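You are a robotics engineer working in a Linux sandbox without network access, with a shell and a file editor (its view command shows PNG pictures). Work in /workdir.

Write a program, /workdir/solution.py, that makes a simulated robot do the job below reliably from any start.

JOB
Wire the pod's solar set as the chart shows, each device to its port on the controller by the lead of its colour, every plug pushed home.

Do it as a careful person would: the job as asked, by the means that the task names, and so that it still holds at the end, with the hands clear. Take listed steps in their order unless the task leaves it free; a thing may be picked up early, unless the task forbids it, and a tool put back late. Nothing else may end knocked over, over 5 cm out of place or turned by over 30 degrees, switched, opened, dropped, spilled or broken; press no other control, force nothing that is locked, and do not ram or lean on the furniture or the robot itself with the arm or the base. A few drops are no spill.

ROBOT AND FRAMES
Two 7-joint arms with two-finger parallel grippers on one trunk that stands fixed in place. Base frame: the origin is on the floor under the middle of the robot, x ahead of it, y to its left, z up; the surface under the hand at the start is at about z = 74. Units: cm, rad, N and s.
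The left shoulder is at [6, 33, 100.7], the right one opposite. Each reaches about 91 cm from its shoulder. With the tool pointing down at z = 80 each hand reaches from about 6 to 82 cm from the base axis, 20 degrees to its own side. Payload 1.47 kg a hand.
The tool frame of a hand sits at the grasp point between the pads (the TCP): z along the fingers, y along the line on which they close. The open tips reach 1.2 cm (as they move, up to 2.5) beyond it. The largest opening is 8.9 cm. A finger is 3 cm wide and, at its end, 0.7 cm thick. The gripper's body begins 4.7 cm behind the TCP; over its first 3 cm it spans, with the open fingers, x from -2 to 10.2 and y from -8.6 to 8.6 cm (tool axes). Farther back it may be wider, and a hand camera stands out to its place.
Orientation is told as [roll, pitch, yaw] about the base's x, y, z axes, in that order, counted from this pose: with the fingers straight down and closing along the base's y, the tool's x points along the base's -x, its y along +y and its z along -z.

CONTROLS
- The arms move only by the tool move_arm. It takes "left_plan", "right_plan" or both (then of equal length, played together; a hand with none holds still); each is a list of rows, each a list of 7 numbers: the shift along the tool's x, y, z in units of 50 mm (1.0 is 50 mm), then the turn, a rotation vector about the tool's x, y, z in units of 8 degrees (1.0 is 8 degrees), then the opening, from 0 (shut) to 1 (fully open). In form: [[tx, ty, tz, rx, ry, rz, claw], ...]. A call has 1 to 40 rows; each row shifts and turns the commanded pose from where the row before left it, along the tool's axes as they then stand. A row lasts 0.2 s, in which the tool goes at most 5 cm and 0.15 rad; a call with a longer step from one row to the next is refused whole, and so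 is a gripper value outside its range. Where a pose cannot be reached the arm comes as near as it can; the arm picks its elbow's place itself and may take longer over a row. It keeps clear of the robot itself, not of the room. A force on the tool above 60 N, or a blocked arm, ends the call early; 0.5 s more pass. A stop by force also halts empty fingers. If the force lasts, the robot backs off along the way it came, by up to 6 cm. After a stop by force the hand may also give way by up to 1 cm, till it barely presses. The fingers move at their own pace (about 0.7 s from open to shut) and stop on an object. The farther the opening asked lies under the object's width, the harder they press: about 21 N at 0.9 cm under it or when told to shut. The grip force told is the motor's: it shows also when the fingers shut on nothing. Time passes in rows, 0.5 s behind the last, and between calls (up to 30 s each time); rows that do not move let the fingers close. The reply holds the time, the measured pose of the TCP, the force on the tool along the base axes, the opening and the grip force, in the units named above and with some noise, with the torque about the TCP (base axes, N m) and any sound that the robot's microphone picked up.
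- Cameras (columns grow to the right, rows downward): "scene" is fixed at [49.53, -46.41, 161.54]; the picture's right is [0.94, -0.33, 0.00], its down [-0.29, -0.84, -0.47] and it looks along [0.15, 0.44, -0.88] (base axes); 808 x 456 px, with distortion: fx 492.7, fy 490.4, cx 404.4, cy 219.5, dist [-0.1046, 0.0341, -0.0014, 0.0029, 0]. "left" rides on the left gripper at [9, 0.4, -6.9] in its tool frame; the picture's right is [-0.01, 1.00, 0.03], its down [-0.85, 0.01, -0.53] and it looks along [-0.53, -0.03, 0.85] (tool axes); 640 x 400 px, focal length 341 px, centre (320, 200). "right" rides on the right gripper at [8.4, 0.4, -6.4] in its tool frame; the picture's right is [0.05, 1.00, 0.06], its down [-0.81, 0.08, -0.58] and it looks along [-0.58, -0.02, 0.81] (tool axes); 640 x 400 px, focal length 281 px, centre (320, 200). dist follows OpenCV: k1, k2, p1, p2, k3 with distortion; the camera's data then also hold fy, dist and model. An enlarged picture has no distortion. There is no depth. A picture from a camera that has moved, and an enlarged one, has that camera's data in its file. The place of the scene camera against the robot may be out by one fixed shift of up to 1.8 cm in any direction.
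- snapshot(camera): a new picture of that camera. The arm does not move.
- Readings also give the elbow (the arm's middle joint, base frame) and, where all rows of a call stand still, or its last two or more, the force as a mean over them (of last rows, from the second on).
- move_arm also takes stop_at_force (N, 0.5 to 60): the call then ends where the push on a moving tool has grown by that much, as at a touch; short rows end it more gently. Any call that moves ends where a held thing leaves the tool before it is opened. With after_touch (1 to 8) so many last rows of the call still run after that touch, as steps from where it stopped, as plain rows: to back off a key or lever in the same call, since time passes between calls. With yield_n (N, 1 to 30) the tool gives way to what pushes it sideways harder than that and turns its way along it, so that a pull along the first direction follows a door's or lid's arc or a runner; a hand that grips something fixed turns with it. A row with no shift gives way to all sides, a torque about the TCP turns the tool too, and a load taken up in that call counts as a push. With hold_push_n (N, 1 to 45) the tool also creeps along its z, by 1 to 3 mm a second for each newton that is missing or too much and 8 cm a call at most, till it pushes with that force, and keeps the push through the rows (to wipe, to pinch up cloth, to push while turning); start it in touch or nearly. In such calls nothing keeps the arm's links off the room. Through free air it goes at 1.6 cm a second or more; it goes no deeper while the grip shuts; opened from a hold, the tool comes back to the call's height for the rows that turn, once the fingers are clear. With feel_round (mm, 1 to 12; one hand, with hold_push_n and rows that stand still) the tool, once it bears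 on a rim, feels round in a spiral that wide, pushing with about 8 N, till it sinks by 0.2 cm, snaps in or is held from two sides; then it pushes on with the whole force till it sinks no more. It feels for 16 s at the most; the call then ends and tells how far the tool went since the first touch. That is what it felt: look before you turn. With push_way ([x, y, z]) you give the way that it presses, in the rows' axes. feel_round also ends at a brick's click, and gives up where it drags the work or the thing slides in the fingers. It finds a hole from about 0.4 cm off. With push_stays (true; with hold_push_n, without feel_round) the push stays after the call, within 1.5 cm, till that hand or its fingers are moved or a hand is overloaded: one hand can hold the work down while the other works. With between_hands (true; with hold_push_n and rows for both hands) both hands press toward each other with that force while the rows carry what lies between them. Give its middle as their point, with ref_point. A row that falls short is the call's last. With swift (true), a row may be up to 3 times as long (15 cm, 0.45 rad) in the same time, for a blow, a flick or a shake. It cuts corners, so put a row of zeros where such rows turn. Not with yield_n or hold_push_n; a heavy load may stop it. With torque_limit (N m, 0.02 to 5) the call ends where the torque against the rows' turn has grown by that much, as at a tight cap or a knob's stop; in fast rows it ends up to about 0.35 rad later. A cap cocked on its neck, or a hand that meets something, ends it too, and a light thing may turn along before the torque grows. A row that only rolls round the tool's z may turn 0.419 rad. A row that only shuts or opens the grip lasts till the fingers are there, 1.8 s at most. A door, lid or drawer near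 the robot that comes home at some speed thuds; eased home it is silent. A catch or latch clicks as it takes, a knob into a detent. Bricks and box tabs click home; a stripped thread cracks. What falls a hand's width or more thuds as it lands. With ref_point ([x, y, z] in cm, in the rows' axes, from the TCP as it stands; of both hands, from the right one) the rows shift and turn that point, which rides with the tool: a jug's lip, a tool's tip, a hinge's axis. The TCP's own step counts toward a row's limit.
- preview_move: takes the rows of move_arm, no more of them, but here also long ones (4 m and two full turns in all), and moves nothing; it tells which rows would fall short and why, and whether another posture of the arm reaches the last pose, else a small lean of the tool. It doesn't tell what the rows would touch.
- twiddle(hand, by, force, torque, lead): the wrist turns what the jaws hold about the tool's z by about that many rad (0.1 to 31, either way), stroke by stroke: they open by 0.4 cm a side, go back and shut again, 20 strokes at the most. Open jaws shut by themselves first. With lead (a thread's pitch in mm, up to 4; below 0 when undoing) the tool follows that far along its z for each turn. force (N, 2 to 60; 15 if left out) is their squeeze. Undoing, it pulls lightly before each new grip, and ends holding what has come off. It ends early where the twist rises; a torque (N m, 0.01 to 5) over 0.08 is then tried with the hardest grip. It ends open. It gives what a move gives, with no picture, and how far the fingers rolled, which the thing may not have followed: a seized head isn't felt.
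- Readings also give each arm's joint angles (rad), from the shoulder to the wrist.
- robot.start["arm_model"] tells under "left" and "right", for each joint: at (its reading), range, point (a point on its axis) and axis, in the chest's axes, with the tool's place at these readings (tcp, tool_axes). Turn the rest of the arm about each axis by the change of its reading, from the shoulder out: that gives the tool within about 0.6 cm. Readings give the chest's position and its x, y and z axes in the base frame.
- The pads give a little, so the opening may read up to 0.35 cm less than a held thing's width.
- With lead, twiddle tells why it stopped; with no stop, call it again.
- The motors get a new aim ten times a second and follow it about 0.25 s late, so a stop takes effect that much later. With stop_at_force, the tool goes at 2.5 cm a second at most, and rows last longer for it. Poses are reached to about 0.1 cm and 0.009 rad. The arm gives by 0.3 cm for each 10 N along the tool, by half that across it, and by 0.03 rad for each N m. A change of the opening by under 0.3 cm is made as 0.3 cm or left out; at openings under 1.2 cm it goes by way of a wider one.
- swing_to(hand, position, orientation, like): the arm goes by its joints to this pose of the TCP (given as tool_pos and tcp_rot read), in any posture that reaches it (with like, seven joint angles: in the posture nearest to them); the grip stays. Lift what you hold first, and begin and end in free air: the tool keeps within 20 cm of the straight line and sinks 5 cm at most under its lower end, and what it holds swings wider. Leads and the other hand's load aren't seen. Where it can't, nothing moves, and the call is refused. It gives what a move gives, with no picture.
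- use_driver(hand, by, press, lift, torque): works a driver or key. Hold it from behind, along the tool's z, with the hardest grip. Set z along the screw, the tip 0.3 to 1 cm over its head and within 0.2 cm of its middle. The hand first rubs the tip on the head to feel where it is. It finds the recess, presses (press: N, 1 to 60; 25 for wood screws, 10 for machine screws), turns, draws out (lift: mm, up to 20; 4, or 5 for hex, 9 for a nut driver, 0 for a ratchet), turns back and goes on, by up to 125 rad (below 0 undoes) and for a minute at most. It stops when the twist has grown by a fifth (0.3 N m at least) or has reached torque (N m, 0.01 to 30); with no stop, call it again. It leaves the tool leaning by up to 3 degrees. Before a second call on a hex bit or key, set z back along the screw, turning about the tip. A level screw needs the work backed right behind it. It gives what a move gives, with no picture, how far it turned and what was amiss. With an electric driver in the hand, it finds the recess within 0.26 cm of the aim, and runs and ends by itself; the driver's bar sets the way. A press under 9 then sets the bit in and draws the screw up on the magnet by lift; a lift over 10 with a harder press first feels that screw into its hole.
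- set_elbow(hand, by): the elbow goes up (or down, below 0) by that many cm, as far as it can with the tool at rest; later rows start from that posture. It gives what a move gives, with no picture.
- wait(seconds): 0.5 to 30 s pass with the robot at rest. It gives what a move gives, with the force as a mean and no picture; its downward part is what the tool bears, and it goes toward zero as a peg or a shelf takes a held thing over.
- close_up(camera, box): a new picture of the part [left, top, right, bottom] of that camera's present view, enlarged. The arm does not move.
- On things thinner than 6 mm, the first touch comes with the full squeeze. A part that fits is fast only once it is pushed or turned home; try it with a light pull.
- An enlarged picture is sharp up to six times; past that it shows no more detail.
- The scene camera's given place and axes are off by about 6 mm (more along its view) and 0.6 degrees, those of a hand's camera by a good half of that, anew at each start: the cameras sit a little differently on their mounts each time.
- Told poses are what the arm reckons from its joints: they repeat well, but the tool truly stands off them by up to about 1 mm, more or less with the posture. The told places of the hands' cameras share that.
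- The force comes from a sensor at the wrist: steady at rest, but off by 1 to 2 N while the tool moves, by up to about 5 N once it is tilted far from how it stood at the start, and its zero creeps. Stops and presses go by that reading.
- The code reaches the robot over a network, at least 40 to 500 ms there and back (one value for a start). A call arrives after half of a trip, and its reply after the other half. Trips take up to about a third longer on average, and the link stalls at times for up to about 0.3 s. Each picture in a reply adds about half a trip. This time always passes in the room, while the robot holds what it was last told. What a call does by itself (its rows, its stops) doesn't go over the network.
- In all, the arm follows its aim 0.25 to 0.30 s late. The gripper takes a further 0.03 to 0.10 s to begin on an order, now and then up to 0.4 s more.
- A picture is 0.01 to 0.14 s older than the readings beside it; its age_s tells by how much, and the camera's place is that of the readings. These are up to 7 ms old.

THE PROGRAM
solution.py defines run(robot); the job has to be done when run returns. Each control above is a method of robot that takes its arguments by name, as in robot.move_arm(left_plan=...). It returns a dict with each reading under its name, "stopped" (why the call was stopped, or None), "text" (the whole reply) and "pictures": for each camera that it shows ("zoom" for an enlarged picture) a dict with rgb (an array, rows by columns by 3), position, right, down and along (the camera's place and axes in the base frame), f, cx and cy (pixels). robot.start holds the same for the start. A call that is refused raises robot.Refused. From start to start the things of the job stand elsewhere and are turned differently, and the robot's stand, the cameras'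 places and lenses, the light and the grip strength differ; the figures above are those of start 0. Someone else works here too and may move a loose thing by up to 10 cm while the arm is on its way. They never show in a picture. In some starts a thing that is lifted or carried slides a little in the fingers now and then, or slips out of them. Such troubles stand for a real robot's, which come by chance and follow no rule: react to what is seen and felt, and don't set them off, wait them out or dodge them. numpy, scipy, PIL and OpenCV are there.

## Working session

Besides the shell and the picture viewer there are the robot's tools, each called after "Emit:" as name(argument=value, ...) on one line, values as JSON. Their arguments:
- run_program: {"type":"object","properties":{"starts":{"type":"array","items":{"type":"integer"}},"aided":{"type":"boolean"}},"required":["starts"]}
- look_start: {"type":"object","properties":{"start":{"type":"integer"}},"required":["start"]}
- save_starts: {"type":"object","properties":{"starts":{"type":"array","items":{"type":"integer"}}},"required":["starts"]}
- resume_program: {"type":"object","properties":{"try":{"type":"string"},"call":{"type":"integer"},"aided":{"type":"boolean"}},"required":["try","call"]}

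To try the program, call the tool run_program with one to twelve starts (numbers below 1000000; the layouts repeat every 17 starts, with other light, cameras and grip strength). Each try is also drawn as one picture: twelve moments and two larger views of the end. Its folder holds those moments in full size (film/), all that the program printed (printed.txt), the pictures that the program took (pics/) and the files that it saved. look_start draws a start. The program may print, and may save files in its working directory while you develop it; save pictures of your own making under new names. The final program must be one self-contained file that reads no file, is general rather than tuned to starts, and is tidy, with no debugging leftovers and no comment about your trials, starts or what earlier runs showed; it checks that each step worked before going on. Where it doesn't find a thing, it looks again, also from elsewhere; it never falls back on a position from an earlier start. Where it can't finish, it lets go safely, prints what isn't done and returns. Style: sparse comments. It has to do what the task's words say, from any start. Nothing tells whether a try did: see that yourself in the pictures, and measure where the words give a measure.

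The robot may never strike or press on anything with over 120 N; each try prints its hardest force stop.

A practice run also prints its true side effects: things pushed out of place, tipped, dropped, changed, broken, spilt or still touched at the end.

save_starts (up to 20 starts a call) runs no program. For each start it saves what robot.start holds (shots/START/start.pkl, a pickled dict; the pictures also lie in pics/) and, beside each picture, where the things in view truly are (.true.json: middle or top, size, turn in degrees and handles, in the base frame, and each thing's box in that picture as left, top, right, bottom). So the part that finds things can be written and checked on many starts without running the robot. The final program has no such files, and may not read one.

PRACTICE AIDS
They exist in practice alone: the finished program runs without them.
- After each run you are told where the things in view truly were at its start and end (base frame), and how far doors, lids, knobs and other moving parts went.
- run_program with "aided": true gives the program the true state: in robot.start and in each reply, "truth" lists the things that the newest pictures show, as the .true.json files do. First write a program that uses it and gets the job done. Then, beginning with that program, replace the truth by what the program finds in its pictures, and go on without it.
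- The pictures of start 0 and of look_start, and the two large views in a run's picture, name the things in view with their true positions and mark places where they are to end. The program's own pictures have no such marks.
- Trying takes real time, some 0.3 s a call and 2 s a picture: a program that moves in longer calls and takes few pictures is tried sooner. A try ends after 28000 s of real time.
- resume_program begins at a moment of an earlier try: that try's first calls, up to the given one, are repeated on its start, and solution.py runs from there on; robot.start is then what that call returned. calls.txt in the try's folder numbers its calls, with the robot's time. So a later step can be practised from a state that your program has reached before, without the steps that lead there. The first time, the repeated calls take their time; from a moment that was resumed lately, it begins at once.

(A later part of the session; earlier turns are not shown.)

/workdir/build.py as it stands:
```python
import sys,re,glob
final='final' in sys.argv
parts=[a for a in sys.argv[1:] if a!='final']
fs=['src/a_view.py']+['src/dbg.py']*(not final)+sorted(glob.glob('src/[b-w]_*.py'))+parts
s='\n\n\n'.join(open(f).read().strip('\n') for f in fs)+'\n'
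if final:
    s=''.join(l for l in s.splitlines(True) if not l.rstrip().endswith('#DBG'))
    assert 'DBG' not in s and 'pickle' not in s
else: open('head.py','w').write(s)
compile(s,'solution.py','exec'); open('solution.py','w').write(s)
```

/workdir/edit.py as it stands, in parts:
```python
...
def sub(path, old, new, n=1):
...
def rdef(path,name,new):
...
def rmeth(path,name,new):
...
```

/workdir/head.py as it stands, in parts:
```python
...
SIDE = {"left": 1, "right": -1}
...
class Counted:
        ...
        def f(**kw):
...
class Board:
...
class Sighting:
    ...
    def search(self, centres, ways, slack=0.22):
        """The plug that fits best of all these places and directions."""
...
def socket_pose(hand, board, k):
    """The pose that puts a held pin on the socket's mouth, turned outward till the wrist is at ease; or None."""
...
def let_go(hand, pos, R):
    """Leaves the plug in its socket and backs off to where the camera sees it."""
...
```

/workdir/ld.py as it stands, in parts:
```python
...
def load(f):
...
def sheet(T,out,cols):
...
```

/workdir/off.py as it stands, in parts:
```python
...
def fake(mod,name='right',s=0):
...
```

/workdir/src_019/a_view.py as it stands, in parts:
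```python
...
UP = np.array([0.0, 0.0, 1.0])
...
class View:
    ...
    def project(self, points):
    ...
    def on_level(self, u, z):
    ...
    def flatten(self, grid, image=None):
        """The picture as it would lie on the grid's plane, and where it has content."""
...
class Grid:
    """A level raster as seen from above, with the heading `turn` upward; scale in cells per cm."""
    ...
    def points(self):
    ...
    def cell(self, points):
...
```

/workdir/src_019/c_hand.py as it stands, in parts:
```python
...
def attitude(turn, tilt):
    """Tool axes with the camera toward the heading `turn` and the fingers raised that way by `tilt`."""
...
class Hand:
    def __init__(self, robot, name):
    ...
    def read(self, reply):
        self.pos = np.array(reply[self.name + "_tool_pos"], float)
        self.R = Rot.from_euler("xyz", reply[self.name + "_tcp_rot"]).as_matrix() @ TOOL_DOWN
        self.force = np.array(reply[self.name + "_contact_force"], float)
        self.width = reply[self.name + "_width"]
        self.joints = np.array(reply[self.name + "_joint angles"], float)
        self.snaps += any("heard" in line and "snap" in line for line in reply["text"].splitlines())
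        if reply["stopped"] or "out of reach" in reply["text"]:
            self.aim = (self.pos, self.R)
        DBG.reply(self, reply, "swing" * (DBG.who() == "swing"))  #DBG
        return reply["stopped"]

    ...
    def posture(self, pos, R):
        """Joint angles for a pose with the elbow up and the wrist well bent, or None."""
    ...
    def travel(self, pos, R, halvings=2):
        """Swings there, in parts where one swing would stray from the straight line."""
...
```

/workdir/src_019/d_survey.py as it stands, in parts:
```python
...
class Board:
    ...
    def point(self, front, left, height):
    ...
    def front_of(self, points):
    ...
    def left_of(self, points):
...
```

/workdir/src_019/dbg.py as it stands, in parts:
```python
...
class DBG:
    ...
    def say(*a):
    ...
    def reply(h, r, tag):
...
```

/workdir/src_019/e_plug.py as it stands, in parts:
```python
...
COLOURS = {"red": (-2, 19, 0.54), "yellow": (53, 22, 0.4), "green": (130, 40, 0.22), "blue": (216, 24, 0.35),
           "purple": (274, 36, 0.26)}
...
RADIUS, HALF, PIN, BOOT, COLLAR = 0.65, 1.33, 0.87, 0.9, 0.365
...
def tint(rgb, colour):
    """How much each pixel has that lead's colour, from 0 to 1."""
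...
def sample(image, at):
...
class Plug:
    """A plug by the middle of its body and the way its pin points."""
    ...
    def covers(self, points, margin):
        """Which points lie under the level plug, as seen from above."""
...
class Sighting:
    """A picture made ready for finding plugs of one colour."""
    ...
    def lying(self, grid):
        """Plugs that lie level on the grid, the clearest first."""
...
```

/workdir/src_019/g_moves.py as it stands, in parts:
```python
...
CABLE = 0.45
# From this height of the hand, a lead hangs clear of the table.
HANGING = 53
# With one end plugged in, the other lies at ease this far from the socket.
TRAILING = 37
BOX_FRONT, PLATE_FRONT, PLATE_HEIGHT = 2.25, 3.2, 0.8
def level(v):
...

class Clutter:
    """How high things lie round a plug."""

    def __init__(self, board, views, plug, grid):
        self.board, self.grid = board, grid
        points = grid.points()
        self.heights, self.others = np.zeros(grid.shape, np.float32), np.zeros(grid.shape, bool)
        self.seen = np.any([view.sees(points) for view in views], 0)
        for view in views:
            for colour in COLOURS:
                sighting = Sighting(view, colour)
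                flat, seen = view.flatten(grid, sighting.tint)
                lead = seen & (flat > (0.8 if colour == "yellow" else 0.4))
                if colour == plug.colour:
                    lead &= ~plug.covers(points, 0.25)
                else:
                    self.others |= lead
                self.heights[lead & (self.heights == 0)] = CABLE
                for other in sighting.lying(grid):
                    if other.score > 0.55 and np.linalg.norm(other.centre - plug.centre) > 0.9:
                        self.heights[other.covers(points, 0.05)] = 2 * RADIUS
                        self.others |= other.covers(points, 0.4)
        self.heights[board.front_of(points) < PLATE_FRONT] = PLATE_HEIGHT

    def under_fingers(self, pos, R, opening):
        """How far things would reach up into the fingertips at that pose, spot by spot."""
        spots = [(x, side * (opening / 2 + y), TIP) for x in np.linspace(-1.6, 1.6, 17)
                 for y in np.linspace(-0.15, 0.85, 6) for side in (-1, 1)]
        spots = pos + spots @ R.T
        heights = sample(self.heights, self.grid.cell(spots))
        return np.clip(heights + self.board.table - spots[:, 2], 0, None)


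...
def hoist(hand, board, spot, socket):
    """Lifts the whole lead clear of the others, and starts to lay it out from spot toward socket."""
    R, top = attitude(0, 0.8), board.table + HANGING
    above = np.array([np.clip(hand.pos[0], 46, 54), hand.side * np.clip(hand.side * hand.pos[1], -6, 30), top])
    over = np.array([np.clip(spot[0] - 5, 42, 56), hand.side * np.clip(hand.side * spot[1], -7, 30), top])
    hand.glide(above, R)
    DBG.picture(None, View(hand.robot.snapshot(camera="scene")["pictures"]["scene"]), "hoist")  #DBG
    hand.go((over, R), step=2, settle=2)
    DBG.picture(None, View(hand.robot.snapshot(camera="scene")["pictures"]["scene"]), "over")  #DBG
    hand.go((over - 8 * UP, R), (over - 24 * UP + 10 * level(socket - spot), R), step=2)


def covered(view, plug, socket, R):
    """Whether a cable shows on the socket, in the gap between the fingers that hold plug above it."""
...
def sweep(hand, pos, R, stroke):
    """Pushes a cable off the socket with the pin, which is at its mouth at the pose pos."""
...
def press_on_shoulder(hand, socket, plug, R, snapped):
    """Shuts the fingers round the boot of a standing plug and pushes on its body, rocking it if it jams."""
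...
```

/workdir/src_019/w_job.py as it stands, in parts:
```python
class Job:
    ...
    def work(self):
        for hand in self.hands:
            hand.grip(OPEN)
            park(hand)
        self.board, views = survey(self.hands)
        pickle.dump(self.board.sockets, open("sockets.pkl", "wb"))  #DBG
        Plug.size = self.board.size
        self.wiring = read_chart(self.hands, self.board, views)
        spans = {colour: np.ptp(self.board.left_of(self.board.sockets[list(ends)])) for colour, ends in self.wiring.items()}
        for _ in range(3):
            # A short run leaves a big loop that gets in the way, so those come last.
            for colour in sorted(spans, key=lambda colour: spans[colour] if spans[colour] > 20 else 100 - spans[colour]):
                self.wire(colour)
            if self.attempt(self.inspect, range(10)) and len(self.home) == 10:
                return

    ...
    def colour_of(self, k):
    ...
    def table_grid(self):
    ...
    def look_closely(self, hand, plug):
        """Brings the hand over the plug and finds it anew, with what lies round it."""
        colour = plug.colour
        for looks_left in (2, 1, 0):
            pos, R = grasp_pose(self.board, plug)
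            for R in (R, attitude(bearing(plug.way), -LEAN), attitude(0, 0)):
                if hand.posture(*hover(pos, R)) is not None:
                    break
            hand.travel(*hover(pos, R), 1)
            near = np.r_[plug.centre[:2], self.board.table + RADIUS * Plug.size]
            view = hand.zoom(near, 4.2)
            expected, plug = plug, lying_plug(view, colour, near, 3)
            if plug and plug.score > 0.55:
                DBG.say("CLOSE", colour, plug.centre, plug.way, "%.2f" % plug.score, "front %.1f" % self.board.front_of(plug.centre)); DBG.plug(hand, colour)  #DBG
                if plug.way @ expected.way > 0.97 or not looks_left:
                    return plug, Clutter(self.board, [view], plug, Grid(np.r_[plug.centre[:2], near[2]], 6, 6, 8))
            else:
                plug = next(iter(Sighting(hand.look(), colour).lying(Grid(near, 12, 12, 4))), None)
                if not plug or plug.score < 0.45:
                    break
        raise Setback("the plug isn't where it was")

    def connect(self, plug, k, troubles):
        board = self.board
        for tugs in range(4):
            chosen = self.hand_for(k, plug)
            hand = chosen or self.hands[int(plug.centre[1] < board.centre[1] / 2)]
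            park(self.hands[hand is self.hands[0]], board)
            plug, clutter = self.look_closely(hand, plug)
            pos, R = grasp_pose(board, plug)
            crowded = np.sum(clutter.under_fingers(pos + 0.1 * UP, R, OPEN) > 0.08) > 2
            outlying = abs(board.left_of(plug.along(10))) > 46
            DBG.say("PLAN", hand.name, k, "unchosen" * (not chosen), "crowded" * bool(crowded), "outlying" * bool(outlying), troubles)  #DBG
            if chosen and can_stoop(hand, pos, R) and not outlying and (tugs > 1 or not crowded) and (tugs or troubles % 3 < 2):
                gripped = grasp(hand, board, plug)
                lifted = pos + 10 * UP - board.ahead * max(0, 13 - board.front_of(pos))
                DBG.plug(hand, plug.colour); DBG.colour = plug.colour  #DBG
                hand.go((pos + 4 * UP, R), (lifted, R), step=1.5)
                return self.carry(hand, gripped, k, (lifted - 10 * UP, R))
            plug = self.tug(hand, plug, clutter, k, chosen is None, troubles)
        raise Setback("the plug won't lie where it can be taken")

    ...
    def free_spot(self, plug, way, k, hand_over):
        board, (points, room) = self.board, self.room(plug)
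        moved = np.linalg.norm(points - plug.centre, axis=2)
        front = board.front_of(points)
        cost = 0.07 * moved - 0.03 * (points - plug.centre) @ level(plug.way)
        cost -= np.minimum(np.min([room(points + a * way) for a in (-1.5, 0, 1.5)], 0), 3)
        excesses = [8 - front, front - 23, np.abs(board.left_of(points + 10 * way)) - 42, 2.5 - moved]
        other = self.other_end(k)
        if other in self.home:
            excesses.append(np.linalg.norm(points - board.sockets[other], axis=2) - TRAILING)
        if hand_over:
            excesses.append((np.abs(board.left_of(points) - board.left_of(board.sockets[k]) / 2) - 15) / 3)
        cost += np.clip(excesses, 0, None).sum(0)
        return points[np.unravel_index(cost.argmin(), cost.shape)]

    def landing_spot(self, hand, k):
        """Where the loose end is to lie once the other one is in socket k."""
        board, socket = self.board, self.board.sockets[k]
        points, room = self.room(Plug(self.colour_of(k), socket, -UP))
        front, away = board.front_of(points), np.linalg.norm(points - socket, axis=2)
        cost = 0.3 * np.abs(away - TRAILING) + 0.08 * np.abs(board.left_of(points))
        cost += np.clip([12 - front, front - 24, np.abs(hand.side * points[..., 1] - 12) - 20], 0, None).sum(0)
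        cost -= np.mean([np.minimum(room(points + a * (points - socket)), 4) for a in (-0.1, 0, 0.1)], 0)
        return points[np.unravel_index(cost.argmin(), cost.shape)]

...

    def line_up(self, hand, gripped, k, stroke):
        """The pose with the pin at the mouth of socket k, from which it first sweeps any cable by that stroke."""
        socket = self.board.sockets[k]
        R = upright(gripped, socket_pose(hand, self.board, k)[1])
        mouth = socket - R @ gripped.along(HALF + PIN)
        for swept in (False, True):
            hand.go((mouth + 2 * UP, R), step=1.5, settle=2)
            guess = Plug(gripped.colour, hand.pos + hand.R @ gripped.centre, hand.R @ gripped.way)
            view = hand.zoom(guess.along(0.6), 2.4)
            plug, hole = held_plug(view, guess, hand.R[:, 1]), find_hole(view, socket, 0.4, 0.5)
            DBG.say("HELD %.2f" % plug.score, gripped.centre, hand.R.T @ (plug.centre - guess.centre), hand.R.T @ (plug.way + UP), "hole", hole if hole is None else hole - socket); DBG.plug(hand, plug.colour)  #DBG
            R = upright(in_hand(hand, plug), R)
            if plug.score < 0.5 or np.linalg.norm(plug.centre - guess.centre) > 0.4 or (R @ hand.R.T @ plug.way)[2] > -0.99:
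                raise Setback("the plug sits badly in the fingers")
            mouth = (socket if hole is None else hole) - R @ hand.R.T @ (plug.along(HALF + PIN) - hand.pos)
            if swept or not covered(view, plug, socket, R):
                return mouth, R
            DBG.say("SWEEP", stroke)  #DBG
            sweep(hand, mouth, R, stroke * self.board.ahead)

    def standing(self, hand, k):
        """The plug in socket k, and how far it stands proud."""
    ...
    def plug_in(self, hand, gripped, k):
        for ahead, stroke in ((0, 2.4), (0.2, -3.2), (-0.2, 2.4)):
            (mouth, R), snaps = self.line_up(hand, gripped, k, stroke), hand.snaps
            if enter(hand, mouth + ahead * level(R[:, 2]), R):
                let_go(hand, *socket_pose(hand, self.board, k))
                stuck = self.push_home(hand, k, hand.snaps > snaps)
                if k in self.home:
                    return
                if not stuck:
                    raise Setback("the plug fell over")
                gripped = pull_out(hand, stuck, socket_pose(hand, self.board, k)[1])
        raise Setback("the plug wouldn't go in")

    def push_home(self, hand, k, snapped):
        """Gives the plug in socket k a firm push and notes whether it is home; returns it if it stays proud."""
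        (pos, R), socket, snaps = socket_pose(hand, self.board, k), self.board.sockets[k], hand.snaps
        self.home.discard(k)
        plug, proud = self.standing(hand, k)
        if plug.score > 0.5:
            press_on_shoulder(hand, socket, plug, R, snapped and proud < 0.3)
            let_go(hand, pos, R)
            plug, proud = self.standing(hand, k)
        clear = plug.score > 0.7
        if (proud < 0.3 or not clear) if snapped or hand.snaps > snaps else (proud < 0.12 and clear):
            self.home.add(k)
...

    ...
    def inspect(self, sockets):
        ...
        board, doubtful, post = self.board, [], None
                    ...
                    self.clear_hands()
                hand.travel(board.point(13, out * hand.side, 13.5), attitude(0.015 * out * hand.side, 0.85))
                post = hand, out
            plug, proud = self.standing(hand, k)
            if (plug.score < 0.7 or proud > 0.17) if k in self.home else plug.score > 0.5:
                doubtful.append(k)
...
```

View /workdir/v/a.png

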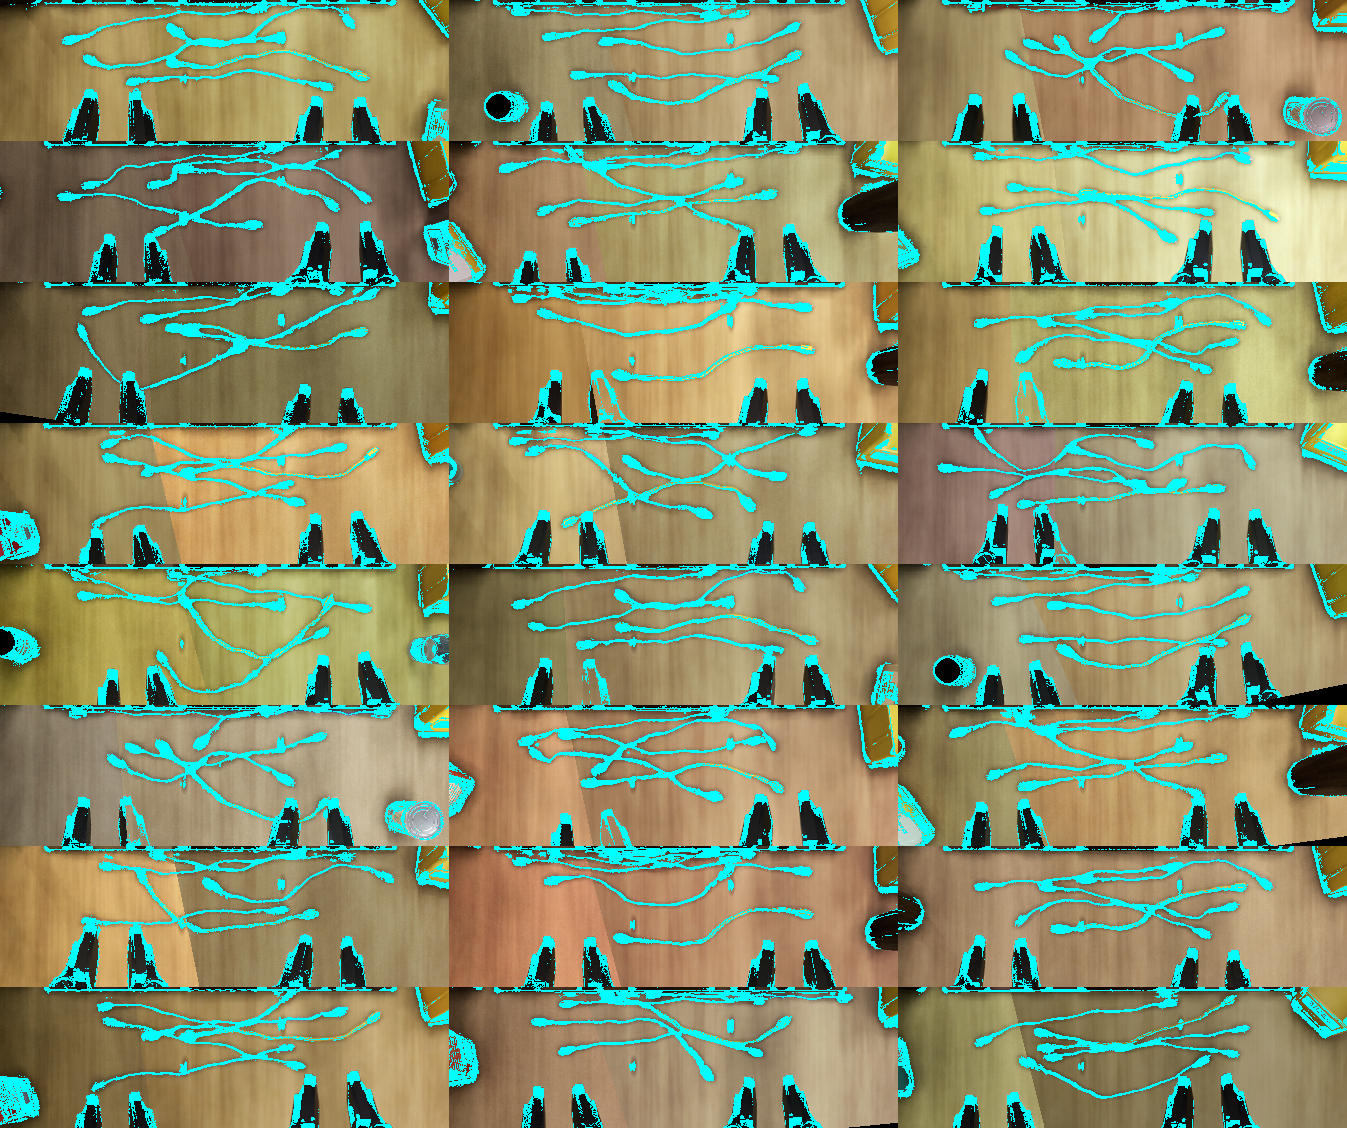

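```bash
cd /workdir && cat edit.py && cat > /tmp/e1.py <<'E'
import sys; sys.path.insert(0,'/workdir')
from edit import *
G,W,C='src/g_moves.py','src/w_job.py','src/c_hand.py'
s=open(G).read()
a=s.index('    def __init__(self, board, views, plug, grid):'); b=s.index('    def under_fingers')
s=s[:a]+'''    def __init__(self, board, view, plug):
        self.board, self.grid = board, Grid(np.r_[plug.centre[:2], board.table + RADIUS * Plug.size], 6, 6, 8)
        self.heights, points = np.zeros(self.grid.shape, np.float32), self.grid.points()
        for colour in COLOURS:
            sighting = Sighting(view, colour)
            flat, seen = view.flatten(self.grid, sighting.tint)
            lead = seen & (flat > (0.8 if colour == "yellow" else 0.4))
            if colour == plug.colour:
                lead &= ~plug.covers(points, 0.25)
            self.heights[lead & (self.heights == 0)] = CABLE
            for other in sighting.lying(self.grid):
                if other.score > 0.55 and np.linalg.norm(other.centre - plug.centre) > 0.9:
                    self.heights[other.covers(points, 0.05)] = 2 * RADIUS
        self.heights[board.front_of(points) < PLATE_FRONT] = PLATE_HEIGHT

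'''+s[b:]
open(G,'w').write(s)
sub(W,'Clutter(self.board, [view], plug, Grid(np.r_[plug.centre[:2], near[2]], 6, 6, 8))','Clutter(self.board, view, plug)')
rmeth(W,'room','''    def room(self, plug=None):
        """The table's points, and a function that tells how far points are from all that lies there but plug."""
        grid = self.table_grid()
        points, (images, seen) = grid.points(), zip(*[view.flatten(grid) for view in self.overviews])
        unlike_table = np.array([np.abs(np.log((image + 20.0) / (cv2.medianBlur(image, 21) + 20.0))) for image in images])
        taken = np.any(seen & (unlike_table.max(3) > 0.3), 0)
        if plug:
            taken &= ~plug.covers(points, 0.7)
        room = (ndimage.distance_transform_edt(~taken & np.any(seen, 0)) / grid.scale).astype(np.float32)
        return points, lambda points: sample(room, grid.cell(points))
''')
sub(W,'for a in (-1.5, 0, 1.5)], 0), 3)','for a in (-1.5, 0, 1.5)], 0), 2.6)')
sub(W,'''        points, room = self.room(Plug(self.colour_of(k), socket, -UP))
''','''        points, room = self.room()
''')
sub(W,'''        cost += np.clip([12 - front, front - 24, np.abs(hand.side * points[..., 1] - 12) - 20], 0, None).sum(0)
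''','''        excesses = [14 - front, NEAREST + OVERHANG - points[..., 0], np.abs(hand.side * points[..., 1] - 12) - 19]
        cost += np.clip(excesses, 0, None).sum(0)
''')
sub(G,'''# From this height of the hand, a lead hangs clear of the table.
HANGING = 53
''','''# With the hand this high, a lead hangs clear of the table, this far ahead of the hand.
HANGING, OVERHANG = 53, 8
# The least x of a hand that is so high.
NEAREST = 41
''')
sub(G,'np.clip(spot[0] - 5, 42, 56)','max(spot[0] - OVERHANG, NEAREST)')
rdef(G,'covered','''def cable_side(view, plug, socket, R):
    """Whether a cable shows on the socket, between the fingers that hold plug above it: 1 farther, -1 nearer, or 0."""
    middle = view.on_level(view.project(plug.centre), socket[2])
    middle = socket + R[:, 1] * ((middle - socket) @ R[:, 1]) + CABLE / 2 * UP
    for colour in COLOURS:
        aheads = np.linspace(-0.6, 0.2 if colour == plug.colour else 0.6, 9)
        spots = middle + [[a * level(R[:, 2]) + b * R[:, 1] for b in (-0.3, 0, 0.3)] for a in aheads]
        shown = sample(tint(view.rgb, colour), view.project(spots)).sum(1)
        if shown.sum() > 1.5:
            return 1 if shown @ aheads > 0 else -1
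    return 0
''')
sub(W,'''    def line_up(self, hand, gripped, k, stroke):
        """The pose with the pin at the mouth of socket k, from which it first sweeps any cable by that stroke."""
''','''    def line_up(self, hand, gripped, k, sweeps):
        """The pose with the pin at the mouth of socket k. A cable there is swept off, on its side (1) or across (-1)."""
''')
sub(W,'for swept in (False, True):','for way in (*sweeps, 0):')
sub(W,'''            if swept or not covered(view, plug, socket, R):
                return mouth, R
            DBG.say("SWEEP", stroke)  #DBG
            sweep(hand, mouth, R, stroke * self.board.ahead)
''','''            way *= cable_side(view, plug, socket, R)
            if not way:
                return mouth, R
            DBG.say("SWEEP", way)  #DBG
            sweep(hand, mouth, R, (2.4 if way > 0 else -3.2) * self.board.ahead)
''')
sub(W,'''        for ahead, stroke in ((0, 2.4), (0.2, -3.2), (-0.2, 2.4)):
            (mouth, R), snaps = self.line_up(hand, gripped, k, stroke), hand.snaps
''','''        for ahead, sweeps in ((0, (1, 1)), (0.2, (-1, 1)), (-0.2, (1,))):
            (mouth, R), snaps = self.line_up(hand, gripped, k, sweeps), hand.snaps
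''')
sub(C,'''        self.snaps += any("heard" in line and "snap" in line for line in reply["text"].splitlines())
''','''        sounds = " ".join(line for line in reply["text"].splitlines() if "heard" in line)
        self.snaps += sounds.count("snap") - sounds.count("pop")
''')
sub(W,'''        self.home.discard(k)
        plug, proud = self.standing(hand, k)
        if plug.score > 0.5:
            press_on_shoulder(hand, socket, plug, R, snapped and proud < 0.3)
''','''        plug, proud = self.standing(hand, k)
        snapped = snapped or (k in self.home and plug.score > 0.7 and proud < 0.2)
        self.home.discard(k)
        if plug.score > 0.5:
            press_on_shoulder(hand, socket, plug, R, snapped)
''')
sub(W,'''                hand.travel(board.point(13, out * hand.side, 13.5), attitude(0.015 * out * hand.side, 0.85))
''','''                hand.travel(*lookout(hand, board, out))
''')
sub(W,'proud > 0.17','proud > 0.2')
sub(G,'''class Clutter:''','''def lookout(hand, board, out):
    """A pose from which the camera sees the sockets that lie about so far out on the hand's side."""
    pos = board.point(13, out * hand.side, 13.5)
    attitudes = [attitude((0.015 * out + more) * hand.side, 0.85) for more in (0, 0.2, 0.4)]
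    return pos, next((R for R in attitudes if hand.posture(pos, R) is not None), attitudes[0])


class Clutter:''')
E
python3 /tmp/e1.py && python3 build.py && python3 lint.py; grep -h "heard" runs/01[0-9]_*/log.txt | sed 's/.*> //' | sort | uniq -c
```

```text
import re
def sub(path, old, new, n=1):
    s=open(path).read(); assert s.count(old)>=1, (path, old); open(path,'w').write(s.replace(old,new,n))
def rdef(path,name,new):
    s=open(path).read()
    m=re.search(r'^def %s\(.*?(?=^\n\n|\Z)'%name,s,re.S|re.M); assert m,name
    open(path,'w').write(s[:m.start()]+new.lstrip('\n')+s[m.end():])
def rmeth(path,name,new):
    s=open(path).read()
    m=re.search(r'^    def %s\(.*?(?=^\n    (?:def |@)|^\n\n|\Z)'%name,s,re.S|re.M); assert m,name
    open(path,'w').write(s[:m.start()]+new.lstrip('\n')+s[m.end():])
unused os
unused __getattr__
unused atexit
unused time
1367 lines, longest 214
      6 heard: pop
    342 heard: snap
```

```bash
cd /workdir && cat > /tmp/e2.py <<'E'
import sys; sys.path.insert(0,'/workdir')
from edit import *
W='src/w_job.py'
rmeth(W,'push_home','''    def push_home(self, hand, k, snapped):
        """Gives the plug in socket k a firm push and notes whether it is home; returns it if it stays proud."""
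        (pos, R), socket, snaps = socket_pose(hand, self.board, k), self.board.sockets[k], hand.snaps
        plug, proud = self.standing(hand, k)
        snapped = snapped or (k in self.home and plug.score > 0.7 and proud < 0.3)
        self.home.discard(k)
        if plug.score > 0.5:
            press_on_shoulder(hand, socket, plug, R, snapped)
            let_go(hand, pos, R)
            plug, proud = self.standing(hand, k)
            snapped = hand.snaps + snapped > snaps
        clear = plug.score > 0.7
        if (proud < 0.3 or not clear) if snapped else (proud < 0.12 and clear):
            self.home.add(k)
        return plug if k not in self.home and plug.score > 0.5 else None
''')
E
python3 /tmp/e2.py; python3 build.py; cat > t_room.py <<'E'
import head,sys,pickle,cv2,glob,re,numpy as np,ld,off
from head import *
H={n[0].upper():off.fake(head,n) for n in SIDE}
vec=lambda s:np.array([float(v) for v in s.split()])
T=[]
for d in sorted(glob.glob('runs/019_*/')):
    J=Job.__new__(Job); J.board=Board(pickle.load(open(d+'sockets.pkl','rb'))); Plug.size=J.board.size
    J.wiring={'red':(6,0),'yellow':(5,1),'blue':(8,2),'green':(9,3),'purple':(7,4)}; J.home=set()
    L=open(d+'log.txt').read().split('\n'); n=0
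    for i,l in enumerate(L):
        if 'DONE' in l: J.home.add(int(l.split()[-1]))
        if ' TUG ' in l and n<2:
            n+=1; call=int(l[1:l.index(']')])
            J.overviews=[ld.load(f)[0] for f in [f for f in sorted(glob.glob(d+'*looseplugs.png')) if int(f.split('/')[-1][1:5])<call][-2:]]
            c=next(x for x in L[i::-1] if 'CLOSE' in x); p=next(x for x in L[i::-1] if 'PLAN' in x).split()
            m=re.search(r'CLOSE (\w+) \[(.*?)\] \[(.*?)\]',c); plug=Plug(m[1],vec(m[2]),vec(m[3])); k=int(p[3])
            spot=J.free_spot(plug,level(plug.way),k,'unchosen' in p)
            g=J.table_grid(); im=np.zeros(g.shape+(3,),np.uint8)
            for v in J.overviews:
                image,seen=v.flatten(g); im[seen]=image[seen]
            P=lambda x:tuple(int(a) for a in g.cell(x))
            cv2.line(im,P(plug.centre),P(spot),(255,255,255),1); cv2.line(im,P(spot-1.3*plug.way),P(spot+1.3*plug.way),(0,255,255),4)
            for kk in range(5,10): cv2.putText(im,str(kk),P(J.landing_spot(H['LR'[kk>6]],kk)+[-1,1,0]),0,0.4,(0,0,0),1)
            T.append(im)
ld.sheet(T,'v/a.png',3)
E
python3 t_room.py
```

```text
(no output)
```

View /workdir/v/a.png

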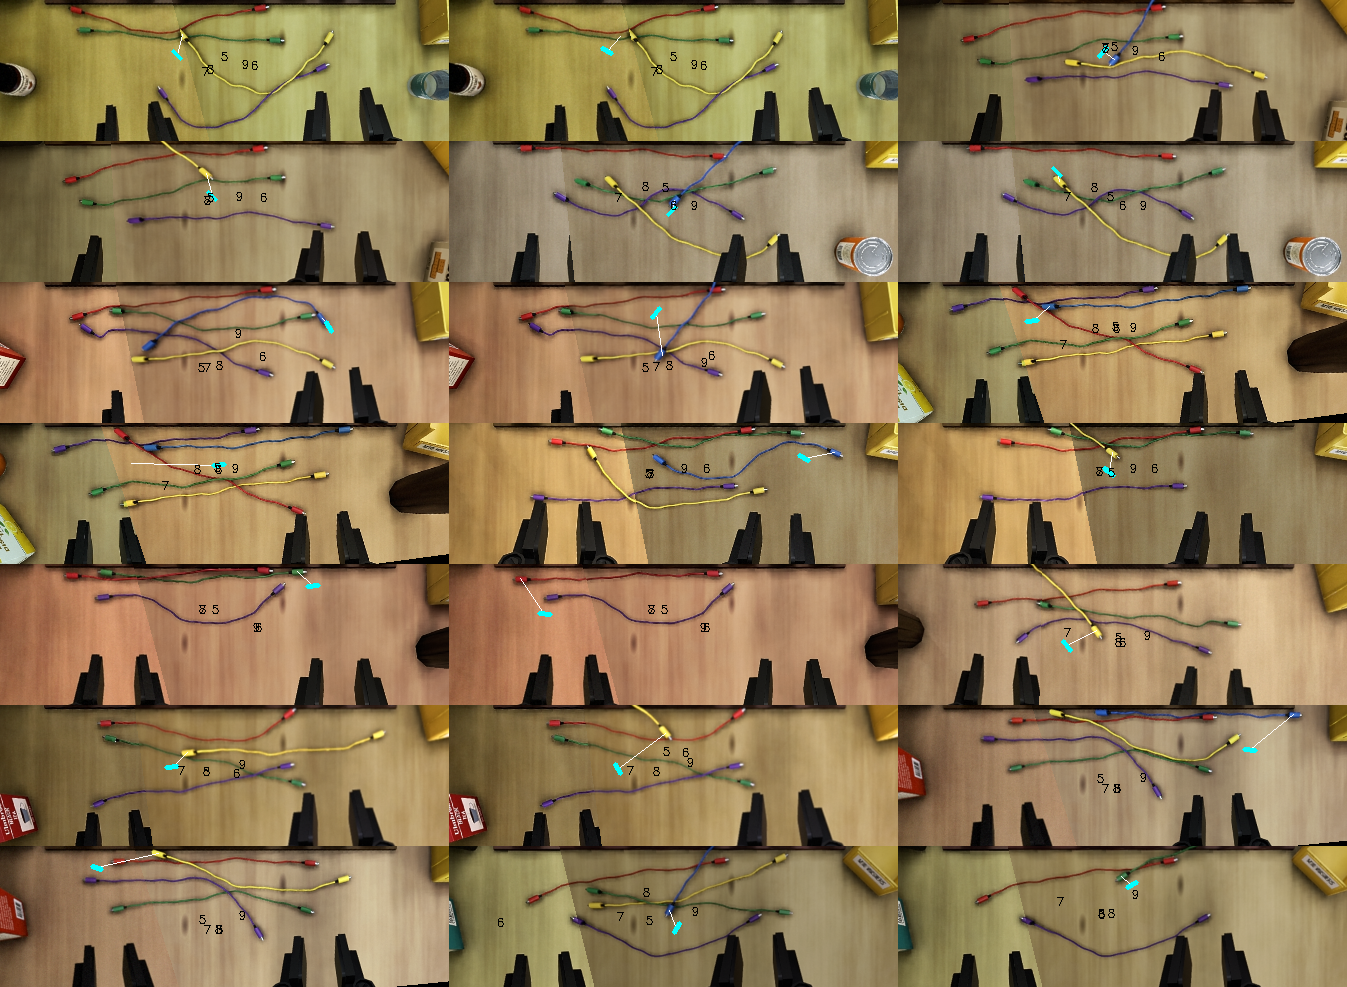

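```bash
cd /workdir && cat > /tmp/e3.py <<'E'
import sys; sys.path.insert(0,'/workdir')
from edit import *
W,G='src/w_job.py','src/g_moves.py'
rmeth(W,'landing_spot','''    def landing_spot(self, hand, k):
        """Where the loose end is to lie once the other one is in socket k."""
        board, socket, (points, room) = self.board, self.board.sockets[k], self.room()
        x, y, out = points[..., 0], hand.side * points[..., 1], np.abs(board.left_of(points))
        cost = 0.3 * np.abs(np.linalg.norm(points - socket, axis=2) - TRAILING) + 0.08 * out
        cost += np.clip([14 - board.front_of(points), out - 25, NEAREST + OVERHANG - x, -7 - y], 0, None).sum(0)
        cost -= np.mean([np.minimum(room(points + a * (points - socket)), 4) for a in (-0.1, 0, 0.1)], 0)
        return points[np.unravel_index(cost.argmin(), cost.shape)]
''')
s=open(G).read()
s=''.join(l for l in s.splitlines(True) if '"hoist")' not in l and '"over")' not in l); open(G,'w').write(s)
E
python3 /tmp/e3.py; python3 build.py; python3 lint.py; python3 t_room.py && echo ok; cp -r src src_020
```

```text
unused os
unused time
unused atexit
unused __getattr__
1364 lines, longest 214
ok
```

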